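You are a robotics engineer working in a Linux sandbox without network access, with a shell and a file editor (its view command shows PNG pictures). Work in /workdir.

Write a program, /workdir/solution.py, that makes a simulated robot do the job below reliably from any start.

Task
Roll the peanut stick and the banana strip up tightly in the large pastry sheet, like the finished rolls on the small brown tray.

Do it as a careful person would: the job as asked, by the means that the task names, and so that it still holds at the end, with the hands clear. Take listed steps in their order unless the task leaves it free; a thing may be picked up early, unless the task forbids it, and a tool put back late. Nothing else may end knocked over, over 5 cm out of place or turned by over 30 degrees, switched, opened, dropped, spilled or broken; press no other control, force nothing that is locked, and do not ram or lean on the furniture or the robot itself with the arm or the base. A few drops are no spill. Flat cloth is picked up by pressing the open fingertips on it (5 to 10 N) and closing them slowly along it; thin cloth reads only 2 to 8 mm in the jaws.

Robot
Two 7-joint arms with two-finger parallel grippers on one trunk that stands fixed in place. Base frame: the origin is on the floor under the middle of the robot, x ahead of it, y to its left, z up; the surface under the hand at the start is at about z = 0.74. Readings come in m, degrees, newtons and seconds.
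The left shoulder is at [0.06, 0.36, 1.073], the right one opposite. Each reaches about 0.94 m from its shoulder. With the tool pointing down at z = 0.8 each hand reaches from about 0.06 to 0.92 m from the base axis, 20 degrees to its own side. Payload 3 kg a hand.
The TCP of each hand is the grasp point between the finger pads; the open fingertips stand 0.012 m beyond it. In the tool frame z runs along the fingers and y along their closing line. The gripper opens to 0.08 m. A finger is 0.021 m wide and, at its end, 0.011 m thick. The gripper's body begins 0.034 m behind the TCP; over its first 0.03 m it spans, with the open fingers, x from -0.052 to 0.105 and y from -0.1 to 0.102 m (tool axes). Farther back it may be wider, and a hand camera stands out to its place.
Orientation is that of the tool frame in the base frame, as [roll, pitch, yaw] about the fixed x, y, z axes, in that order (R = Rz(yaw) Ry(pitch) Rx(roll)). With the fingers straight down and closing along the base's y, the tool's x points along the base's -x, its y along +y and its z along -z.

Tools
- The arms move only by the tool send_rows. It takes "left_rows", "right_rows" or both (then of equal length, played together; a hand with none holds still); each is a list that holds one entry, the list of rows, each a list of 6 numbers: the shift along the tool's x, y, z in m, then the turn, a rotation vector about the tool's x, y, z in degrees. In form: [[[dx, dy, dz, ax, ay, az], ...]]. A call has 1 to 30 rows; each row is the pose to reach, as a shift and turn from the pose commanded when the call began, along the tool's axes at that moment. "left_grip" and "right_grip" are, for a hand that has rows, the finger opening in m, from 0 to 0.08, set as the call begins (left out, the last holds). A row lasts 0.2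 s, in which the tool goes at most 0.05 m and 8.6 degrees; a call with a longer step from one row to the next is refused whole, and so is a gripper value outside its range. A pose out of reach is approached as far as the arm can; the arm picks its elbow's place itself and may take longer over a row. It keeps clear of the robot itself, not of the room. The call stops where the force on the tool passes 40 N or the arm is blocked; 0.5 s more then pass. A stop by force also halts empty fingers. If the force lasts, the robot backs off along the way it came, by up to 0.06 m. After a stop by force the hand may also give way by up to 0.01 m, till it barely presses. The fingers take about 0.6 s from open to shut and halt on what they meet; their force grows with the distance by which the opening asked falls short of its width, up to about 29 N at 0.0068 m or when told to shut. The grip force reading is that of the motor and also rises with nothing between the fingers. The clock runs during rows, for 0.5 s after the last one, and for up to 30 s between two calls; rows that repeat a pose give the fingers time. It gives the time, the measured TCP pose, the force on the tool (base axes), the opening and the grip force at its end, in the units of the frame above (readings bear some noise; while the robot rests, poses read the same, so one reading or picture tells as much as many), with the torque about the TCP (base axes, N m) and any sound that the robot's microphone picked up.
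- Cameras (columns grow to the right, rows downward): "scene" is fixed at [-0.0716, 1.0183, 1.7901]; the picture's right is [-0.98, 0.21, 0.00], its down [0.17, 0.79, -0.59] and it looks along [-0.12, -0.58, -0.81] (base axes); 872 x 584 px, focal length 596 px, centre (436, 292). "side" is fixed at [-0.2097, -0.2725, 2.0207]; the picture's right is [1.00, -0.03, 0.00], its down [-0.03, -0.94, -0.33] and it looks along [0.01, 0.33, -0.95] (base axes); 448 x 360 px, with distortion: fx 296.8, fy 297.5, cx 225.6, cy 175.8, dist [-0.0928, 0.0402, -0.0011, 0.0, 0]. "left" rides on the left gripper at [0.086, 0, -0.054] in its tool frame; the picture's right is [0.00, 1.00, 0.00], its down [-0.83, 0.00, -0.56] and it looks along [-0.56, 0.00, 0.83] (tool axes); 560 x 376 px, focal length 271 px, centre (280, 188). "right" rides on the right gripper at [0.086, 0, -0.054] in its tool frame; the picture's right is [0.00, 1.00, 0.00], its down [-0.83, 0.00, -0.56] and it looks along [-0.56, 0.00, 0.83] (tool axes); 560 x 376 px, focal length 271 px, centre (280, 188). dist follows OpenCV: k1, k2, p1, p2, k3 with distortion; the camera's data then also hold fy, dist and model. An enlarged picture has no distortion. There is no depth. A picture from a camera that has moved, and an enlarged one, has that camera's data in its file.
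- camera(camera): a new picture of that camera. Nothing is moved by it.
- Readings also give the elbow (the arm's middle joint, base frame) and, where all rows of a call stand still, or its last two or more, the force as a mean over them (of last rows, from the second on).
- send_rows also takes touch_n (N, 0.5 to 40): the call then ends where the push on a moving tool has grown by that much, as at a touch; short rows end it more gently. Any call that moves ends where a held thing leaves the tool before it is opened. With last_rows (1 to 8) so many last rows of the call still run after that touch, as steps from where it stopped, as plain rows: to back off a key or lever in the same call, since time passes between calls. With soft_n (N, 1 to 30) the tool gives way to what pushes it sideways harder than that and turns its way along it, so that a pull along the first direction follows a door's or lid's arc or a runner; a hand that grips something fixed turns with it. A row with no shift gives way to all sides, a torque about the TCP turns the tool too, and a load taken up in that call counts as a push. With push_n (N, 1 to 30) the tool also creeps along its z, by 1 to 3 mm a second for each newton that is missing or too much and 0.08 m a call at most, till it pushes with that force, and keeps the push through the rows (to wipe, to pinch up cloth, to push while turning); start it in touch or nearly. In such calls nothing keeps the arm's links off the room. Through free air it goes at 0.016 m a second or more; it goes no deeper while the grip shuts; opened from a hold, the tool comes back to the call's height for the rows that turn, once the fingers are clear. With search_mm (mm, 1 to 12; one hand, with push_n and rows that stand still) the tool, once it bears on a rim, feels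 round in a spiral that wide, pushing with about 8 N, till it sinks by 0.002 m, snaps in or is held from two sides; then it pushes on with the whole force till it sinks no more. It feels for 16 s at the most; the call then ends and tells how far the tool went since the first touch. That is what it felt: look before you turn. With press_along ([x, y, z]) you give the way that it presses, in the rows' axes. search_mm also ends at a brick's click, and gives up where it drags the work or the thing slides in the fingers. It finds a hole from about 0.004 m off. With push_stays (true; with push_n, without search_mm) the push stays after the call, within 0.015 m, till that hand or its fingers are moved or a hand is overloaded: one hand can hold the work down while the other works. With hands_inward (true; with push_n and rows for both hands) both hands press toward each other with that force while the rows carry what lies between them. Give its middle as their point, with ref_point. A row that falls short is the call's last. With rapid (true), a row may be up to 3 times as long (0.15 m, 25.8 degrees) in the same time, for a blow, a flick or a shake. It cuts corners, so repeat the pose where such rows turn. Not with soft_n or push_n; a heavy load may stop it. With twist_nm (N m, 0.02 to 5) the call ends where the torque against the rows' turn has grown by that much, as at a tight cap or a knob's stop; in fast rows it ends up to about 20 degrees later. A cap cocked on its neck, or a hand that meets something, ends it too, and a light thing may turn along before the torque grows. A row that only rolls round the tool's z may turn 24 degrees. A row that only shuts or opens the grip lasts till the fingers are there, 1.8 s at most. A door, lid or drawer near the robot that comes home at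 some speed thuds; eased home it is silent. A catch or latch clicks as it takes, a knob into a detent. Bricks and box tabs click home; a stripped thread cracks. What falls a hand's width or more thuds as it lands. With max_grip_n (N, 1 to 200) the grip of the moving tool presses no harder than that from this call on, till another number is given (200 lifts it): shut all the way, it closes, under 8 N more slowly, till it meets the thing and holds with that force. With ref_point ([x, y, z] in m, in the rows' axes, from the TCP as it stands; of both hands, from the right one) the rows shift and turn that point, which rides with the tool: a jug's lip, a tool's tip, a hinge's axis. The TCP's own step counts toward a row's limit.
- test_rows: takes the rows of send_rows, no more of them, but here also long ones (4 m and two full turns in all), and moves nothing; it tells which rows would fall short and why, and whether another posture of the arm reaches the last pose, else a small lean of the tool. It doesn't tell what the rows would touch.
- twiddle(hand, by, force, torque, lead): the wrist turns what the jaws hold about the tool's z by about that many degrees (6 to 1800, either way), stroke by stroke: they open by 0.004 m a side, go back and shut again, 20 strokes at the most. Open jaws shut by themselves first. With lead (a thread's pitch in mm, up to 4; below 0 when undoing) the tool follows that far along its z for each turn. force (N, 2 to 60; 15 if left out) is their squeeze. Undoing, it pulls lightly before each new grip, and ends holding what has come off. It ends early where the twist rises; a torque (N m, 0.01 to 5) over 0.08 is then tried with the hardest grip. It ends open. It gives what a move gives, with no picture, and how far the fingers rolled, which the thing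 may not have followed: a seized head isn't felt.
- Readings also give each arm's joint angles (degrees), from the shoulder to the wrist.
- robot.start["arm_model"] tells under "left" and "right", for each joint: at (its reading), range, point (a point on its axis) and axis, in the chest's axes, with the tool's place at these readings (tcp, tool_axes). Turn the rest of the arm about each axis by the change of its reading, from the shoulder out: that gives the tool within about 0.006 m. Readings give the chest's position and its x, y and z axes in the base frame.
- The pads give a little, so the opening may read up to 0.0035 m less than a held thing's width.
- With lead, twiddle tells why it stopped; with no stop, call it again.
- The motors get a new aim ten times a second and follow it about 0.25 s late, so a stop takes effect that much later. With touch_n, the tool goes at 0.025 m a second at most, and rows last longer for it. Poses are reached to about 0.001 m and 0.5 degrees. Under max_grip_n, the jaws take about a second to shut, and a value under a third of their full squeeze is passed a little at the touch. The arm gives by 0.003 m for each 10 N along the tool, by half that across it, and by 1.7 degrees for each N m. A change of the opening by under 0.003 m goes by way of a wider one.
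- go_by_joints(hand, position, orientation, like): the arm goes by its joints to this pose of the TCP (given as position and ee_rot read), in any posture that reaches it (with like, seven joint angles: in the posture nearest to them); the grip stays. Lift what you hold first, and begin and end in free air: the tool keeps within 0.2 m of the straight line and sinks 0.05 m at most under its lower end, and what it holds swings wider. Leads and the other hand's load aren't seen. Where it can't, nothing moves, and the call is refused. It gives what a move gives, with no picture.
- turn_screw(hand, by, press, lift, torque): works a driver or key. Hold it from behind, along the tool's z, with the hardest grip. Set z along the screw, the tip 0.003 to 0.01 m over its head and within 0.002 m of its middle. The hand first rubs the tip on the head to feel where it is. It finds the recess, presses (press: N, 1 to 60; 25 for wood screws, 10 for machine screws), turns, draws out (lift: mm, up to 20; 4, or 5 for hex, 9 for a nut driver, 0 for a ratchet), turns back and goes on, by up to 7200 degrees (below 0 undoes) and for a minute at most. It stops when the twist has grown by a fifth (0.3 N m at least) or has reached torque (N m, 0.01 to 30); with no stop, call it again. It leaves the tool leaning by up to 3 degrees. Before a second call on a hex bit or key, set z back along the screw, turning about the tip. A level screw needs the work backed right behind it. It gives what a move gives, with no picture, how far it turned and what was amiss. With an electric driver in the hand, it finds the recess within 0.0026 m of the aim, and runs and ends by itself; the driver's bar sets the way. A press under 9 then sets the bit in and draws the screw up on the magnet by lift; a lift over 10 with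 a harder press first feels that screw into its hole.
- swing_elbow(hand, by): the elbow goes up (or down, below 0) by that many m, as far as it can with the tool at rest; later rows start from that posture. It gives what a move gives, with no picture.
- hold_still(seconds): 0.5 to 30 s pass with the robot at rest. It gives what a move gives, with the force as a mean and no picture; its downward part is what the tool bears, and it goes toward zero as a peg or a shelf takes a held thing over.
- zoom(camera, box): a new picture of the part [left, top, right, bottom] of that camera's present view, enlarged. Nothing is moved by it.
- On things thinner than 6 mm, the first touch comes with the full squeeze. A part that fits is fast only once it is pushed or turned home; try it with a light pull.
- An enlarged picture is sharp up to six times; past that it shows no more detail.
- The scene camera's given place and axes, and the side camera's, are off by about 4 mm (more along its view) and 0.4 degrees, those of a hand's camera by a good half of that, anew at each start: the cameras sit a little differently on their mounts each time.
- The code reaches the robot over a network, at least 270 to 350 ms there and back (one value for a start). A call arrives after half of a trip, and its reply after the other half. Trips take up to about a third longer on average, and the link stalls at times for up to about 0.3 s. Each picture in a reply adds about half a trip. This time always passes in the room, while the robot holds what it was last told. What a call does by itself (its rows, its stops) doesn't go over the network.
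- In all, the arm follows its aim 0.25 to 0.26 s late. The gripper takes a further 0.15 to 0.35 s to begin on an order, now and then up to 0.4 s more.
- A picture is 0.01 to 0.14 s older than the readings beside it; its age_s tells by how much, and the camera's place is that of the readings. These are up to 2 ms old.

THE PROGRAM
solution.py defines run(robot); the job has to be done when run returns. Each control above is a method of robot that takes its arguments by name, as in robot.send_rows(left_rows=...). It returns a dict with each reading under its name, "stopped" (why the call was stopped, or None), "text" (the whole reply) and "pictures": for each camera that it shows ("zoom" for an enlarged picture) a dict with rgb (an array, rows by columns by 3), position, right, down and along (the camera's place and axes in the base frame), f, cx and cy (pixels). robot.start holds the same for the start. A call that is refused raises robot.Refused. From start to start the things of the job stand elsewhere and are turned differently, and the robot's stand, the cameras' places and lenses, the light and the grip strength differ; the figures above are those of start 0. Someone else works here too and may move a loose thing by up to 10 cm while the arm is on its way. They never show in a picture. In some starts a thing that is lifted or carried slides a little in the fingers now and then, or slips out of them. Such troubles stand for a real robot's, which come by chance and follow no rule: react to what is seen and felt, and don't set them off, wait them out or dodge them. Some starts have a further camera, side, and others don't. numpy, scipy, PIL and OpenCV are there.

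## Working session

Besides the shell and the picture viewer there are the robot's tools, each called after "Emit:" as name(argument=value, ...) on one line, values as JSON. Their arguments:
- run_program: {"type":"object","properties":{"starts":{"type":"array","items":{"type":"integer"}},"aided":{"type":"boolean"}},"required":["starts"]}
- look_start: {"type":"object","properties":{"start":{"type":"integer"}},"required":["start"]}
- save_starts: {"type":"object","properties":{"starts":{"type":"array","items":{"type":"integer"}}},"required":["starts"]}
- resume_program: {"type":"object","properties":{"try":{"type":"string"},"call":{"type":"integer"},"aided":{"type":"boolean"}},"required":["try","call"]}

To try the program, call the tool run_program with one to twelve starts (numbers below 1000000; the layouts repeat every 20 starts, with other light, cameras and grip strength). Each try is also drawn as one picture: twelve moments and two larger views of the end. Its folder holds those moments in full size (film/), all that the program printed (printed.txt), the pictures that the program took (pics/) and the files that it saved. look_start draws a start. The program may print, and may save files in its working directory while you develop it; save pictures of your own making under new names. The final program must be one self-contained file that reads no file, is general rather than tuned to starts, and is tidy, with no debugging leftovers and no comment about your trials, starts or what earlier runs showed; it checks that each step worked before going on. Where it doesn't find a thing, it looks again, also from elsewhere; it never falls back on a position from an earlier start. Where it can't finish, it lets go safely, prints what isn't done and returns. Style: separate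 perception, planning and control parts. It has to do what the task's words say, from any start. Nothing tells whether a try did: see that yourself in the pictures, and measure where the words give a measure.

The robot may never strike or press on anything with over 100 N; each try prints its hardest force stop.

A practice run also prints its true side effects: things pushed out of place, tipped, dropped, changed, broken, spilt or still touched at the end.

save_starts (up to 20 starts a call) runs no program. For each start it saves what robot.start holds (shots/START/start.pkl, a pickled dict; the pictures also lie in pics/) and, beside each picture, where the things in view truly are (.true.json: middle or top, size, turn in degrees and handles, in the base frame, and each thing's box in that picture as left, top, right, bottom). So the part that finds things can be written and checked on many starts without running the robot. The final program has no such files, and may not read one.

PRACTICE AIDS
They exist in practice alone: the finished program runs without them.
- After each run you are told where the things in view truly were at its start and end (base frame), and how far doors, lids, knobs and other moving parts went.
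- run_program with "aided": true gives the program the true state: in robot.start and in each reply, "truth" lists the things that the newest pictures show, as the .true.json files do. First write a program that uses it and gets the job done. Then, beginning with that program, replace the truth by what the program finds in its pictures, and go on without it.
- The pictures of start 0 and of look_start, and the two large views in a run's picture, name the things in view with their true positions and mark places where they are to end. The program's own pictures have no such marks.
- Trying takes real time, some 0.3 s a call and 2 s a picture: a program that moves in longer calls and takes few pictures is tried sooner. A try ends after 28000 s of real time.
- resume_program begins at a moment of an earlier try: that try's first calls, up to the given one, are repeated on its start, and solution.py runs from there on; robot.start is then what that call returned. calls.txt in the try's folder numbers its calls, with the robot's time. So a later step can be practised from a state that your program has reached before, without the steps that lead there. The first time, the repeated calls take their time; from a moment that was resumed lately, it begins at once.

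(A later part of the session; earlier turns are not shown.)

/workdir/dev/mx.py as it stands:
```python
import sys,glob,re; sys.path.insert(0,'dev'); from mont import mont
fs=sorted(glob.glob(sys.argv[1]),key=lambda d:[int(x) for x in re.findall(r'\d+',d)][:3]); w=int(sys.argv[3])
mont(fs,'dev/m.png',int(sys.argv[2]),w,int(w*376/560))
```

```bash
cd /workdir && cat dev/old/e3.py dev/old/e4.py dev/old/e5.py dev/old/e6.py; grep -n -A22 "def pinch" dev/old/lib.py dev/old/lib2.py | cut -c1-200; ls runs/006_start0 runs/007_start0 runs/008_start0; python3 dev/mx.py 'runs/004_start0/x*.png' 3 520
```

```text
def run(robot):
    b = Bot(robot); T = robot.start['truth']
    t0=time.time()
    sh = np.array(thing(T, 'large pastry sheet')['centre']); x0 = sh[0]-0.085; y0=sh[1]; z0=0.756
    p, R = look_pose([x0+0.07,y0,z0+0.01], 0.30, -90, 18)
    print(p)
    b.send({'left': b.path('left', [([p[0],0.3,0.95], down(-90)), (p,R)]), 'right': b.path('right', [([x0+0.03,y0,0.9], down(90))])})
    b.rep('left')
    def trial(tag, x, y, yaw, w, F, **kw):
        b.go('right', [x, y, z0+0.05], down(yaw), grip=w)
        b.go('right', [x, y, z0+0.015], step=0.02)
        b.go('right', push_n=F, hold=4); b.rep('right',tag+' press')
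        b.go('right', push_n=F, hold=6, grip=0.0, **kw); b.rep('right',tag+' pinch')
        zshot(b,'left',tag+'pinch',[x,y,z0+0.01],0.15)
        b.go('right', [x, y, z0+0.045], down(yaw), step=0.008); b.rep('right',tag+' lift')
        zshot(b,'left',tag+'lift',[x0+0.07,y,z0+0.02],0.25); show(b)
        b.go('right', [x, y, z0+0.02], step=0.008)
        b.go('right', [x, y, z0+0.07], grip=0.04, step=0.01)
        zshot(b,'left',tag+'rel',[x0+0.07,y,z0+0.02],0.25); show(b)
    trial('A', x0+0.025, y0, 90, 0.03, 7)
    trial('B', x0+0.17-0.008, y0, 90, 0.05, 7)
    trial('C', x0+0.085, y0+0.07, 0, 0.04, 7)
    print(time.time()-t0)
import os
def run(robot):
    b = Bot(robot); T = robot.start['truth']
    print(os.getcwd())
    k = {0.3961:0,0.4111:1,0.3849:2,0.4498:3}[robot.start['left_position'][0]]
    t0=time.time()
    sh = np.array(thing(T, 'large pastry sheet')['centre']); x0 = sh[0]-0.085; y0=sh[1]; z0=0.756
    b.go('right', [0.4,-0.35,1.0], down(90))
    place_stick(b, thing(T,'peanut stick'), [x0+0.065, y0, z0+0.009])
    place_stick(b, thing(T,'banana strip'), [x0+0.098, y0, z0+0.009])
    p, R = look_pose([x0+0.07,y0,z0+0.01], 0.30, -90, 18)
    b.go('left', [p[0],0.25,0.9], down(-90), grip=0.08)
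    b.send({'left': b.path('left', [(p,R)]), 'right': b.path('right', [([x0+0.03,y0,0.9], down(90))])})
    def trial(tag, x, y, yaw, w, F, s, **kw):
        print(tag, 'w',w,'F',F)
        b.go('right', [x, y, z0+0.05], down(yaw), grip=w)
        b.go('right', [x, y, z0+0.015], step=0.02)
        b.go('right', push_n=F, hold=4); b.rep('right',tag+' press')
        b.go('right', push_n=F, hold=6, grip=0.0, **kw); b.rep('right',tag+' pinch')
        print([l for l in b.last['text'].split('\n') if not l.startswith(('left','right','chest'))])
        zshot(b,'left',tag+'pinch',[x,y,z0+0.01],0.15)
        b.go('right', [x+s*0.015, y, z0+0.045], down(yaw), step=0.008); b.rep('right',tag+' lift')
        zshot(b,'left',tag+'lift',[x0+0.085,y,z0+0.02],0.25)
        b.go('right', [x+s*0.005, y, z0+0.02], step=0.008)
        b.go('right', [x, y, z0+0.07], grip=0.04, step=0.01)
        zshot(b,'left',tag+'rel',[x0+0.085,y,z0+0.02],0.25)
    # (opening, distance of the inner pad from the edge, force)
    sets=[[(0.035,0.015,7),(0.02,0.012,7)],[(0.035,0.025,7),(0.035,0.010,7)],[(0.022,0.030,7),(0.035,0.02,3)],[(0.05,0.020,10),(0.04,0.03,10)]][k]
    w,d,F=sets[0]; trial(f'{k}N', x0+d-w/2, y0, 90, w, F, 1)
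    w,d,F=sets[1]; trial(f'{k}F', x0+0.17-d+w/2, y0, 90, w, F, -1)
    print(time.time()-t0)
def setup(b, T, L1, names=('peanut stick','banana strip')):
    sh = np.array(thing(T, 'large pastry sheet')['centre']); x0 = sh[0]-0.085; y0=sh[1]; z0=0.756
    b.go('right', [0.4,y0-0.35,1.0], down(90))
    xc = x0+L1+0.016
    place_stick(b, thing(T,names[0]), [xc-0.016, y0, z0+0.009])
    place_stick(b, thing(T,names[1]), [xc+0.016, y0, z0+0.009])
    b.go('left', [xc,y0,z0+0.05], grip=0.06)
    b.go('left', [xc,y0,z0+0.0165], step=0.015)
    b.go('left', grip=0.0, max_grip_n=8); b.rep('left','squeeze')
    b.go('left', grip=0.045)
    b.go('left', [xc,y0,z0+0.06])
    p, R = look_pose([x0+0.07,y0,z0+0.01], 0.30, -90, 18)
    b.go('left', [p[0],y0+0.25,0.9], down(-90), grip=0.08)
    b.send({'left': b.path('left', [(p,R)]), 'right': b.path('right', [([x0+0.03,y0,0.9], down(90))])})
    return x0,y0,z0,xc
def run(robot):
    b = Bot(robot); T = robot.start['truth']
    L1, d, w, over = [(0.05,0.025,0.035,0.0),(0.06,0.025,0.035,0.0),(0.07,0.025,0.035,0.0),(0.06,0.022,0.05,0.004)][VAR]
    x0,y0,z0,xc = setup(b,T,L1)
    S=lambda n: zshot(b,'left',f'{VAR}{n}',[xc,y0+0.03,z0+0.015],0.17)
    x = x0+d-w/2
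    pinch(b,'right',x,y0,z0,90,w,8); S('pinch'); show(b)
    xn = xc-0.016; r = L1-d+w/2*0.3+0.004+over   # free length from the pinch to the near stick
    tip=0.013
    r = xn - x
    wp=[]
    for a in (15,30,45,60,75): wp.append(([xn-r*np.cos(np.radians(a)), y0, z0+tip+min(r*np.sin(np.radians(a)), max(0.03,r*0.85))], down(90)))
    b.via('right', wp, step=0.008); b.rep('right','up'); S('up')
    r2=L1-0.014-0.016+over
    wp=[]
    for a in (90,65,40,20): wp.append(([xn+r2*np.cos(np.radians(a)), y0, z0+tip+0.018+r2*0.9*np.sin(np.radians(a))], down(90)))
    wp.append(([xn+r2, y0, z0+tip+0.021], down(90)))
    b.via('right', wp, step=0.008); b.rep('right','over'); S('over'); show(b)
    b.go('right', grip=0.012, hold=2)
    b.go('right', b.cmd['right'][0]+[0.004,0,0.06], step=0.01); S('rel'); 
    b.go('right', [xc,y0,z0+0.13], hold=10); S('rel2'); b.shot('right',f'{VAR}top'); show(b)
def setup(b, T, L1, names=('peanut stick','banana strip')):
    sh = np.array(thing(T, 'large pastry sheet')['centre']); x0 = sh[0]-0.085; y0=sh[1]; z0=0.756
    b.go('right', [0.4,y0-0.35,1.0], down(90))
    xc = x0+L1+0.016
    place_stick(b, thing(T,names[0]), [xc-0.016, y0, z0+0.009])
    place_stick(b, thing(T,names[1]), [xc+0.016, y0, z0+0.009])
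    b.go('left', [xc,y0,z0+0.05], grip=0.06)
    b.go('left', [xc,y0,z0+0.0165], step=0.015)
    b.go('left', grip=0.0, max_grip_n=8); b.rep('left','squeeze')
    b.go('left', grip=0.045)
    b.go('left', [xc,y0,z0+0.06])
    b.go('left', [xc,y0+0.1,z0+0.08])
    return x0,y0,z0,xc
def fold(b, xp, xn, s, free, hs, y0, z0, H=0.018, tag='', S=None):
    tip=0.013; r=abs(xn-xp)
    wp=[(xn-s*r*np.cos(np.radians(a)), y0, hs, z0+tip+r*0.9*np.sin(np.radians(a))) for a in (15,30,45,60,75)]
    both(b, wp, step=0.008); rep2(b,'up'); S(tag+'up')
    r2=free-0.016
    wp=[(xn+s*r2*np.cos(np.radians(a)), y0, hs, z0+tip+H+r2*0.9*np.sin(np.radians(a))) for a in (90,65,40,20)]
    wp.append((xn+s*r2, y0, hs, z0+tip+H+0.003))
    both(b, wp, step=0.008); rep2(b,'over'); S(tag+'over')
    return xn+s*r2
def run(robot):
    b = Bot(robot); T = robot.start['truth']
    L1, d, w, hs = [(0.055,0.025,0.035,0.06),(0.06,0.022,0.05,0.06),(0.065,0.025,0.035,0.07),(0.055,0.022,0.05,0.05)][VAR]
    x0,y0,z0,xc = setup(b,T,L1)
    S=lambda n: b.shot('left',f'{VAR}{n}')
    x = x0+d-w/2
    both(b, [(x,y0,0.1,z0+0.08)])
    pinch2(b,x,y0,hs,z0,w,8); S('pinch'); show(b)
    xs=thing(b.truth,'peanut stick')['centre'][0]-0.008
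    xe=fold(b,b.cmd['left'][0][0],xs,1,L1-0.012,hs,y0,z0,0.018,'1',S)
    stay(b,grip=0.012,hold=2)
    both(b,[(xe+0.004,y0,hs,z0+0.09)],step=0.01)
    observe(b,f'{VAR}f1',xc,y0,z0)
    c=np.array(thing(b.truth,'large pastry sheet')['corners']); x1=c[:2,0].mean()
    x=x1-d+w/2
    both(b, [(x,y0,0.1,z0+0.08)])
    pinch2(b,x,y0,hs,z0,w,8); S('pinch'); show(b)
    xs=thing(b.truth,'banana strip')['centre'][0]+0.008
    xe=fold(b,b.cmd['left'][0][0],xs,-1,138-L1*1000 and 0.138-L1-0.012,hs,y0,z0,0.021,'2',S)
    both(b,[(xe+0.004,y0,hs,z0+0.022)],step=0.005); S('down')
    stay(b,grip=0.012,hold=2)
    both(b,[(xe,y0,hs,z0+0.09)],step=0.01)
    observe(b,f'{VAR}f2',xc,y0,z0)
dev/old/lib.py:109:def pinch(b, h, x, y, z0, yaw=90, w=0.035, F=8):
dev/old/lib.py-110-    b.go(h, [x, y, z0+0.045], down(yaw), grip=w)
dev/old/lib.py-111-    b.go(h, [x, y, z0+0.017], step=0.015)
dev/old/lib.py-112-    b.go(h, push_n=F, hold=5)
dev/old/lib.py-113-    b.go(h, push_n=F, hold=5, grip=0.0, max_grip_n=200); b.rep(h, 'pinch')
dev/old/lib.py-114-    p, R = b.meas(h); b.cmd[h] = (p - [0, 0, 0.0003*F], down(yaw))
dev/old/lib.py-115-    return b.last[h + '_grip_width']
dev/old/lib.py-116-
dev/old/lib.py-117-HANDS = (('left', 1), ('right', -1))
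dev/old/lib.py-118-def both(b, wps, grip=None, step=0.045, astep=8.0, hold=0, **kw):
dev/old/lib.py-119-    """wps: (x, y0, half span, z[, tilt about y]); both hands mirror each other"""
dev/old/lib.py-120-    paths = {}
dev/old/lib.py-121-    for h, s in HANDS:
dev/old/lib.py-122-        paths[h] = b.path(h, [([w[0], w[1] + s * w[2], w[3]], ry(w[4] if len(w) > 4 else 0) @ down(-90 * s)) for w in wps], step, astep)
dev/old/lib.py-123-    n = max(map(len, paths.values())) + hold
dev/old/lib.py-124-    paths = {h: p + [p[-1]] * (n - len(p)) for h, p in paths.items()}
dev/old/lib.py-125-    return b.send(paths, {h: grip for h in paths}, **kw)
dev/old/lib.py-126-def stay(b, grip=None, hold=1, **kw):
dev/old/lib.py-127-    return b.send({h: [b.cmd[h]] * hold for h, s in HANDS}, {h: grip for h, s in HANDS}, **kw)
dev/old/lib.py-128-def rep2(b, tag): b.rep('left', tag); b.rep('right', tag)
dev/old/lib.py:129:def pinch2(b, x, y0, hs, z0, w=0.035, F=8):
dev/old/lib.py-130-    both(b, [(x, y0, hs, z0+0.045)], grip=w)
dev/old/lib.py-131-    both(b, [(x, y0, hs, z0+0.017)], step=0.015); rep2(b, 'above')
dev/old/lib.py-132-    stay(b, push_n=F, hold=6); rep2(b, 'press')
dev/old/lib.py-133-    stay(b, push_n=F, hold=5, grip=0.0, max_grip_n=200); rep2(b, 'pinch')
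dev/old/lib.py-134-    for h, s in HANDS: b.cmd[h] = (b.meas(h)[0] - [0, 0, 0.0003*F], down(-90*s))
dev/old/lib.py-135-def observe(b, name, xc, y0, z0, top=True, width=0.13):
dev/old/lib.py-136-    pl, Rl = look_pose([xc, y0+0.085, z0+0.01], 0.22, -90, 16)
dev/old/lib.py-137-    pr, Rr = look_pose([xc, y0-0.085, z0+0.01], 0.22, 90, 16)
dev/old/lib.py-138-    b.send({'left': b.path('left', [(pl, Rl)]), 'right': b.path('right', [(pr, Rr)])})
dev/old/lib.py-139-    zshot(b, 'left', name+'L', [xc, y0+0.07, z0+0.015], width)
dev/old/lib.py-140-    zshot(b, 'right', name+'R', [xc, y0-0.07, z0+0.015], width)
dev/old/lib.py-141-    show(b)
--
dev/old/lib2.py:58:def pinch2(b, x, y0, hs, z0, w=0.035, F=8):
dev/old/lib2.py-59-    both(b, [(x, y0, hs, z0+0.045)], grip=w)
dev/old/lib2.py-60-    both(b, [(x, y0, hs, z0+0.017)], step=0.015); rep2(b, 'above')
dev/old/lib2.py-61-    stay(b, push_n=F, hold=6)
dev/old/lib2.py-62-    stay(b, push_n=F, hold=5, grip=0.0, max_grip_n=200); rep2(b, 'pinch')
dev/old/lib2.py-63-    for h, s in HANDS: b.cmd[h] = (b.meas(h)[0] - [0, 0, 0.0003*F], down(-(90+YAW[0])*s))
dev/old/lib2.py-64-def stroke(b, h, x, dx, y0, z0, F, S=None, n=1):
dev/old/lib2.py-65-    b.go(h,[x,y0,z0+0.055],down(0),grip=0.07); sync(b,h)
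dev/old/lib2.py-66-    b.go(h,[x,y0,z0+0.039],down(0),step=0.015)
dev/old/lib2.py-67-    b.go(h,push_n=F,hold=7); b.rep(h,'press')
dev/old/lib2.py-68-    for i in range(n):
dev/old/lib2.py-69-        b.go(h,b.cmd[h][0]+[dx/n,0,0],down(0),step=0.004,push_n=F); b.rep(h,'roll')
dev/old/lib2.py-70-        if S: S(f'roll{i}'); show(b)
dev/old/lib2.py-71-    b.go(h,b.cmd[h][0]+[0,0,0.025],step=0.015); sync(b,h)
runs/006_start0:
calls.txt
film
film.png
pics
printed.txt
solution.py
x01_0Npinch.png
x02_0Nlift.png
x03_0Nrel.png
x04_0Fpinch.png
x05_0Flift.png
x06_0Frel.png

runs/007_start0:
calls.txt
film
film.png
log.txt
pics
printed.txt
solution.py
x01_0pinch.png
x02_0up.png
x03_0over.png
x04_0rel.png
x05_0rel2.png
x06_0top.png

runs/008_start0:
calls.txt
film
film.png
log.txt
pics
printed.txt
solution.py
x01_0pinch.png
x02_01up.png
x03_01over.png
x04_0f1L.png
x05_0f1R.png
x06_0pinch.png
x07_02up.png
x08_02over.png
x09_0down.png
x10_0f2L.png
x11_0f2R.png
```

View /workdir/dev/m.png

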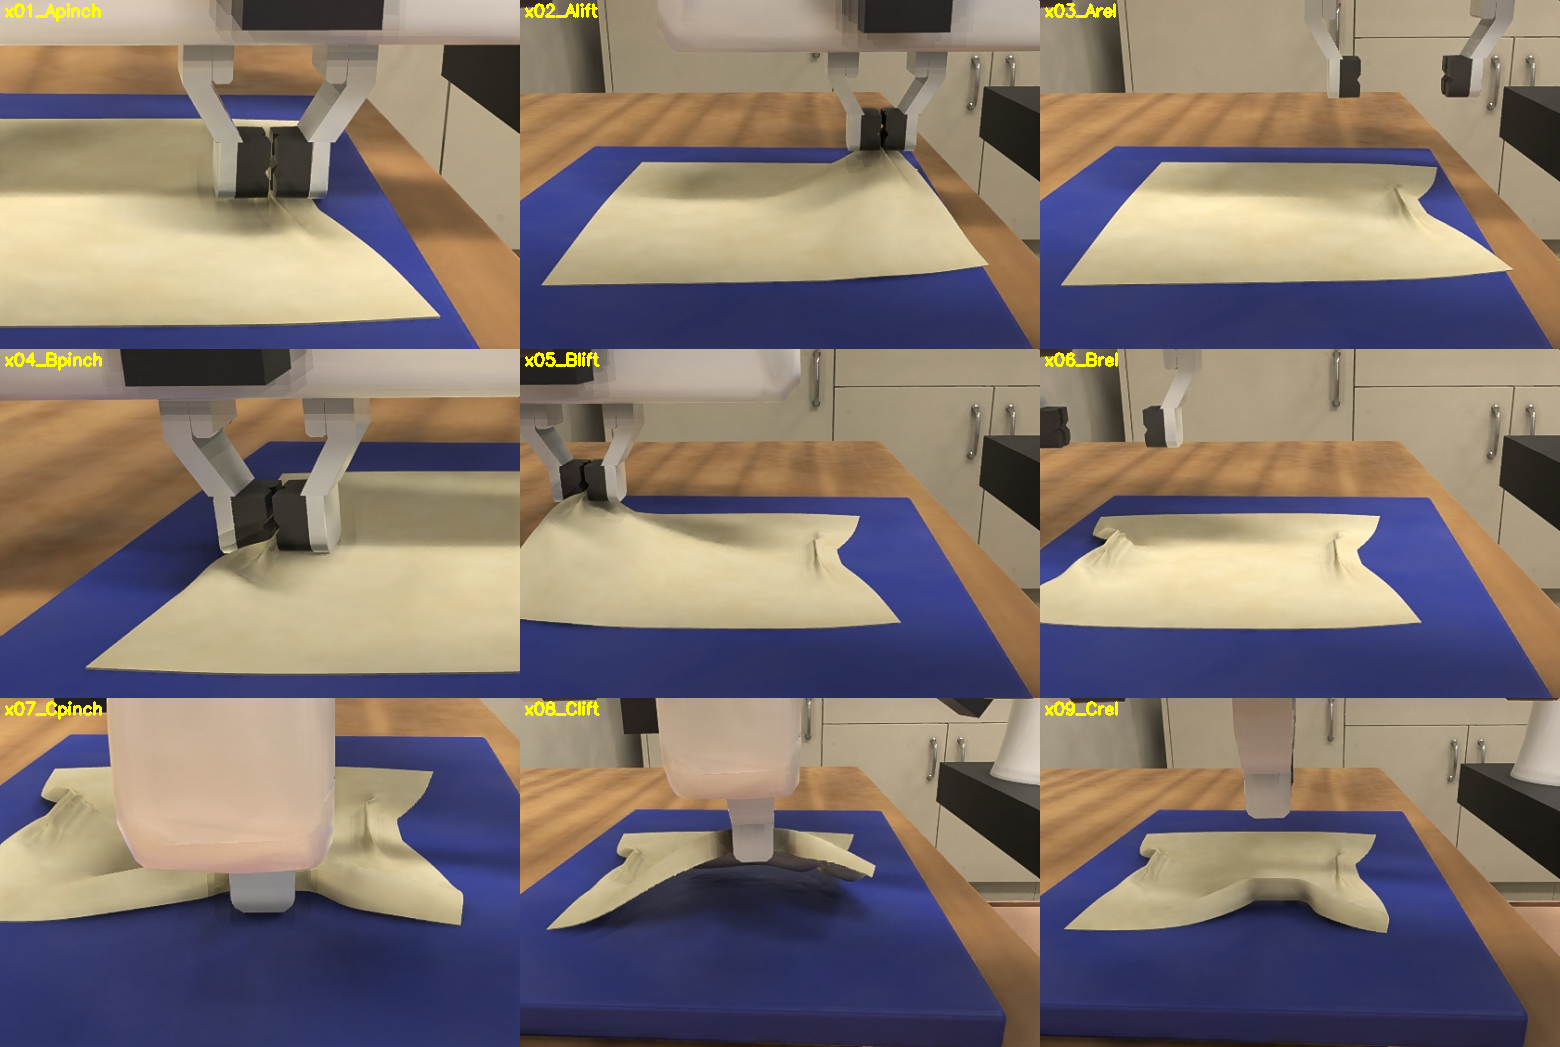

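```bash
cd /workdir && python3 dev/mx.py 'runs/008_*/x0[1345]*.png' 4 400
```

```text
(no output)
```

View /workdir/dev/m.png

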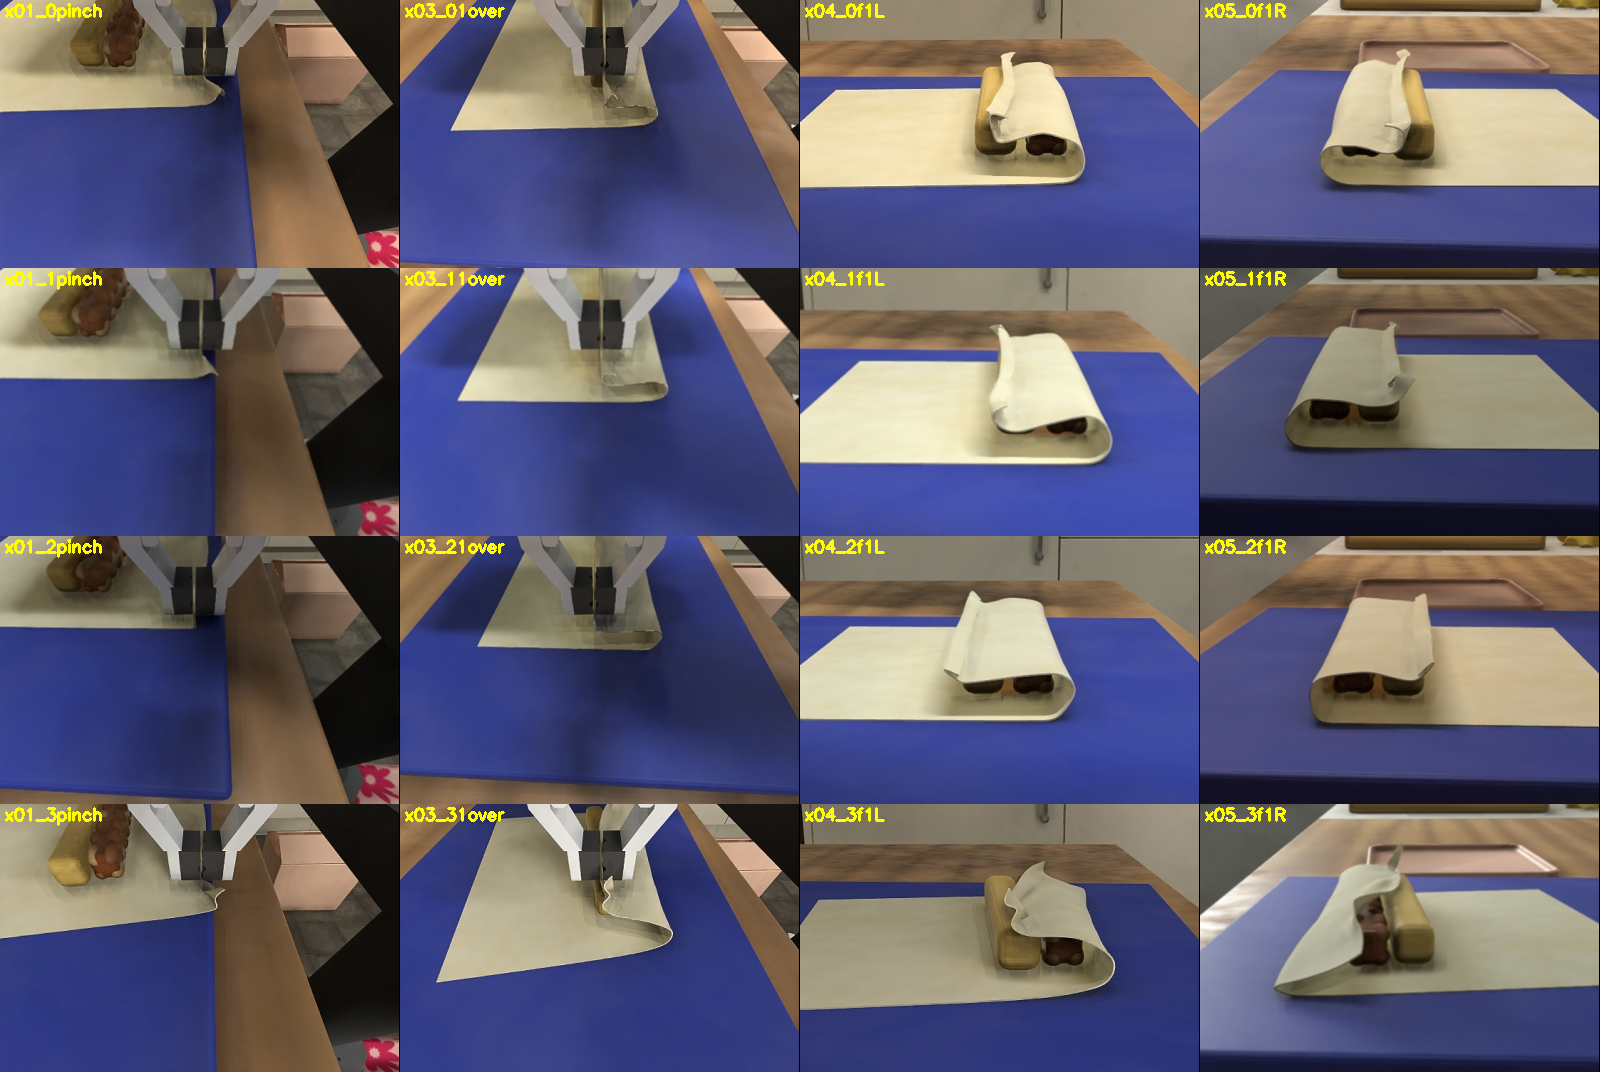

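```bash
cd /workdir && cat runs/006_*/printed.txt | cut -c1-200 | head -60; python3 dev/mx.py 'runs/006_*/x*.png' 6 290
```

```text
/workdir/runs/006_start0
[10.4] grasp left p [0.4299, 0.2879, 0.7572] [179.8, -0.2, 91.1] F [0.7, -0.4, -1.5] w 0.0152 gf 11.3 err mm [-0.1 -0.1 -0.8]
[14.7] put left p [0.4086, -0.0013, 0.7711] [179.8, -0.1, 90.1] F [-0.2, 0.0, 0.1] w 0.0151 gf 11.4 err mm [-0.4 -1.3 -0.4]
[24.6] grasp left p [0.3528, 0.3051, 0.752] [-179.9, -0.2, 115.8] F [0.9, -0.6, -0.5] w 0.0152 gf 11.5 err mm [-0.2  1.1 -2. ]
[30.7] put left p [0.4417, -0.0013, 0.7707] [179.9, 0.0, 89.8] F [-0.3, 0.5, 0.3] w 0.0152 gf 10.9 err mm [-0.3 -1.3 -0.8]
0N w 0.035 F 7
[43.2] 0N press right p [0.3422, 0.0005, 0.7691] [-179.7, 0.1, -90.0] F [-1.0, -0.9, 6.5] w 0.0346 gf 0.0 err mm [0. 0. 0.]
[46.2] 0N pinch right p [0.3422, 0.0014, 0.7691] [-179.6, 0.2, -90.0] F [0.3, 0.3, 7.1] w 0.0001 gf 22.9 err mm [0. 0. 0.]
['t: 46.2']
[48.6] 0N lift right p [0.3558, -0.0009, 0.7995] [179.8, -0.3, -90.0] F [0.1, 0.9, -0.5] w 0.0001 gf 22.5 err mm [-0.7 -0.9 -1.5]
0F w 0.02 F 7
STOP stopped in row 2 (right hand): the force on the tool passed its limit at 40 N (the readings are from after the stop); the commanded pose is now the measured one
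[58.2] 0F press right p [0.5114, 0.0002, 0.7691] [179.6, -0.2, -89.9] F [-2.4, -2.6, 5.9] w 0.0202 gf 0.7 err mm [0. 0. 0.]
[60.8] 0F pinch right p [0.5109, 0.0004, 0.7692] [179.7, -0.1, -89.9] F [-3.0, 0.6, 6.8] w 0.0 gf 20.8 err mm [0. 0. 0.]
['t: 60.8', 'stops so far: 1, the hardest at 40 N']
[63.2] 0F lift right p [0.4986, -0.0013, 0.7976] [179.7, -0.2, -89.9] F [-0.1, 0.0, -0.6] w 0.0 gf 20.8 err mm [ 1.6 -1.3 -3.4]
148.03231811523438
/workdir/runs/006_start20
[10.9] grasp left p [0.4294, 0.2886, 0.7572] [179.8, 0.2, 91.1] F [0.1, 0.5, 0.3] w 0.0154 gf 8.1 err mm [-0.6  0.6 -0.8]
[15.2] put left p [0.4082, 0.0002, 0.7709] [179.9, 0.1, 89.9] F [0.5, 0.6, 0.0] w 0.0154 gf 7.9 err mm [-0.8  0.2 -0.6]
[24.9] grasp left p [0.3529, 0.3044, 0.7539] [-180.0, -0.2, 116.0] F [-0.6, 0.4, 0.8] w 0.0153 gf 8.3 err mm [-0.1  0.4 -0.1]
[29.5] put left p [0.442, -0.0017, 0.7711] [179.8, 0.0, 90.2] F [-0.3, -0.5, -0.5] w 0.0153 gf 8.5 err mm [ 0.  -1.7 -0.4]
1N w 0.035 F 7
[43.4] 1N press right p [0.3516, -0.0, 0.7687] [-179.6, -0.1, -90.1] F [-1.6, -2.9, 7.1] w 0.0346 gf 0.0 err mm [0. 0. 0.]
[46.3] 1N pinch right p [0.3533, 0.0005, 0.769] [-179.8, 0.2, -90.2] F [2.1, -1.8, 8.9] w 0.0015 gf 41.8 err mm [0. 0. 0.]
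['t: 46.3']
[48.6] 1N lift right p [0.364, -0.0008, 0.7978] [179.9, 0.0, -90.1] F [1.2, 0.5, 0.2] w 0.0015 gf 41.5 err mm [-2.5 -0.8 -3.2]
1F w 0.035 F 7
[58.1] 1F press right p [0.5192, -0.0008, 0.7688] [179.8, 0.0, -89.9] F [1.3, 0.1, 6.1] w 0.0354 gf 0.0 err mm [0. 0. 0.]
[60.7] 1F pinch right p [0.517, -0.0001, 0.7688] [179.7, 0.1, -89.9] F [-3.9, -0.6, 8.3] w 0.0001 gf 30.1 err mm [0. 0. 0.]
['t: 60.7']
[63.2] 1F lift right p [0.5079, -0.0009, 0.7985] [-179.9, -0.3, -90.0] F [-0.7, -0.5, 0.8] w 0.0001 gf 30.4 err mm [ 1.4 -0.9 -2.5]
158.0981936454773
/workdir/runs/006_start40
[10.7] grasp left p [0.4304, 0.2874, 0.7582] [179.9, 0.2, 91.0] F [-0.1, -0.6, -0.6] w 0.015 gf 11.9 err mm [ 0.4 -0.6  0.2]
[16.5] put left p [0.4092, 0.0001, 0.7727] [-179.9, -0.2, 90.0] F [0.0, 0.0, 0.1] w 0.0149 gf 12.6 err mm [0.2 0.1 1.2]
[26.4] grasp left p [0.3525, 0.3039, 0.7551] [-180.0, -0.1, 115.9] F [-0.5, -0.6, -0.3] w 0.0149 gf 12.1 err mm [-0.5 -0.1  1.1]
[30.9] put left p [0.4416, 0.0003, 0.7728] [179.9, 0.1, 90.2] F [-0.3, -0.3, -0.1] w 0.0148 gf 12.3 err mm [-0.4  0.3  1.3]
2N w 0.022 F 7
[43.6] 2N press right p [0.3645, 0.001, 0.7691] [-180.0, -0.1, -90.2] F [-1.7, -2.1, 8.2] w 0.0222 gf 0.1 err mm [0. 0. 0.]
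[46.8] 2N pinch right p [0.3648, 0.0014, 0.7691] [-179.9, 0.1, -90.1] F [-1.1, -2.6, 10.3] w 0.0015 gf 25.9 err mm [0. 0. 0.]
['t: 46.8']
[49.1] 2N lift right p [0.3778, -0.0006, 0.7986] [-179.9, 0.1, -90.2] F [0.4, -0.1, 0.0] w 0.0015 gf 26.0 err mm [-0.2 -0.6 -2.4]
2F w 0.035 F 3
[58.8] 2F press right p [0.5101, -0.0025, 0.769] [179.9, -0.1, -90.0] F [0.6, -0.2, 2.9] w 0.0348 gf 0.1 err mm [0. 0. 0.]
[61.4] 2F pinch right p [0.5097, -0.0021, 0.769] [179.8, -0.1, -90.0] F [-0.8, -0.3, 3.6] w 0.0 gf 20.6 err mm [0. 0. 0.]
['t: 61.4']
[63.8] 2F lift right p [0.4968, -0.0014, 0.801] [179.9, -0.1, -90.1] F [-0.3, 0.2, 0.3] w 0.0 gf 20.4 err mm [ 0.3 -1.4  0. ]
163.66379165649414
/workdir/runs/006_start60
[11.4] grasp left p [0.4314, 0.2897, 0.7567] [180.0, 0.2, 90.9] F [-0.5, 0.6, 0.1] w 0.0155 gf 9.4 err mm [ 1.4  1.7 -1.3]
[15.7] put left p [0.4108, -0.0019, 0.7705] [-179.8, 0.1, 90.0] F [-0.4, -0.3, -0.8] w 0.0155 gf 9.3 err mm [ 1.8 -1.9 -1. ]
[25.3] grasp left p [0.354, 0.3047, 0.7547] [179.9, 0.0, 116.1] F [0.4, 0.2, -0.1] w 0.0152 gf 10.4 err mm [1.  0.7 0.7]
[29.8] put left p [0.4422, 0.0014, 0.771] [-179.9, 0.1, 90.1] F [-2.6, -0.4, 4.9] w 0.0152 gf 10.6 err mm [ 0.2  1.4 -0.5]
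3N w 0.05 F 10
[43.6] 3N press right p [0.3416, 0.0004, 0.7689] [-179.6, 0.1, -90.0] F [-3.0, -1.0, 8.1] w 0.0494 gf 0.0 err mm [0. 0. 0.]
[46.7] 3N pinch right p [0.3436, 0.0014, 0.769] [-179.8, 0.1, -90.3] F [2.7, -0.6, 9.7] w 0.0015 gf 39.9 err mm [0. 0. 0.]
['t: 46.7']
[49.0] 3N lift right p [0.3523, -0.001, 0.7984] [180.0, 0.0, -89.7] F [-0.8, 0.4, 0.5] w 0.0015 gf 39.7 err mm [-1.7 -1.  -2.6]
3F w 0.04 F 10
```

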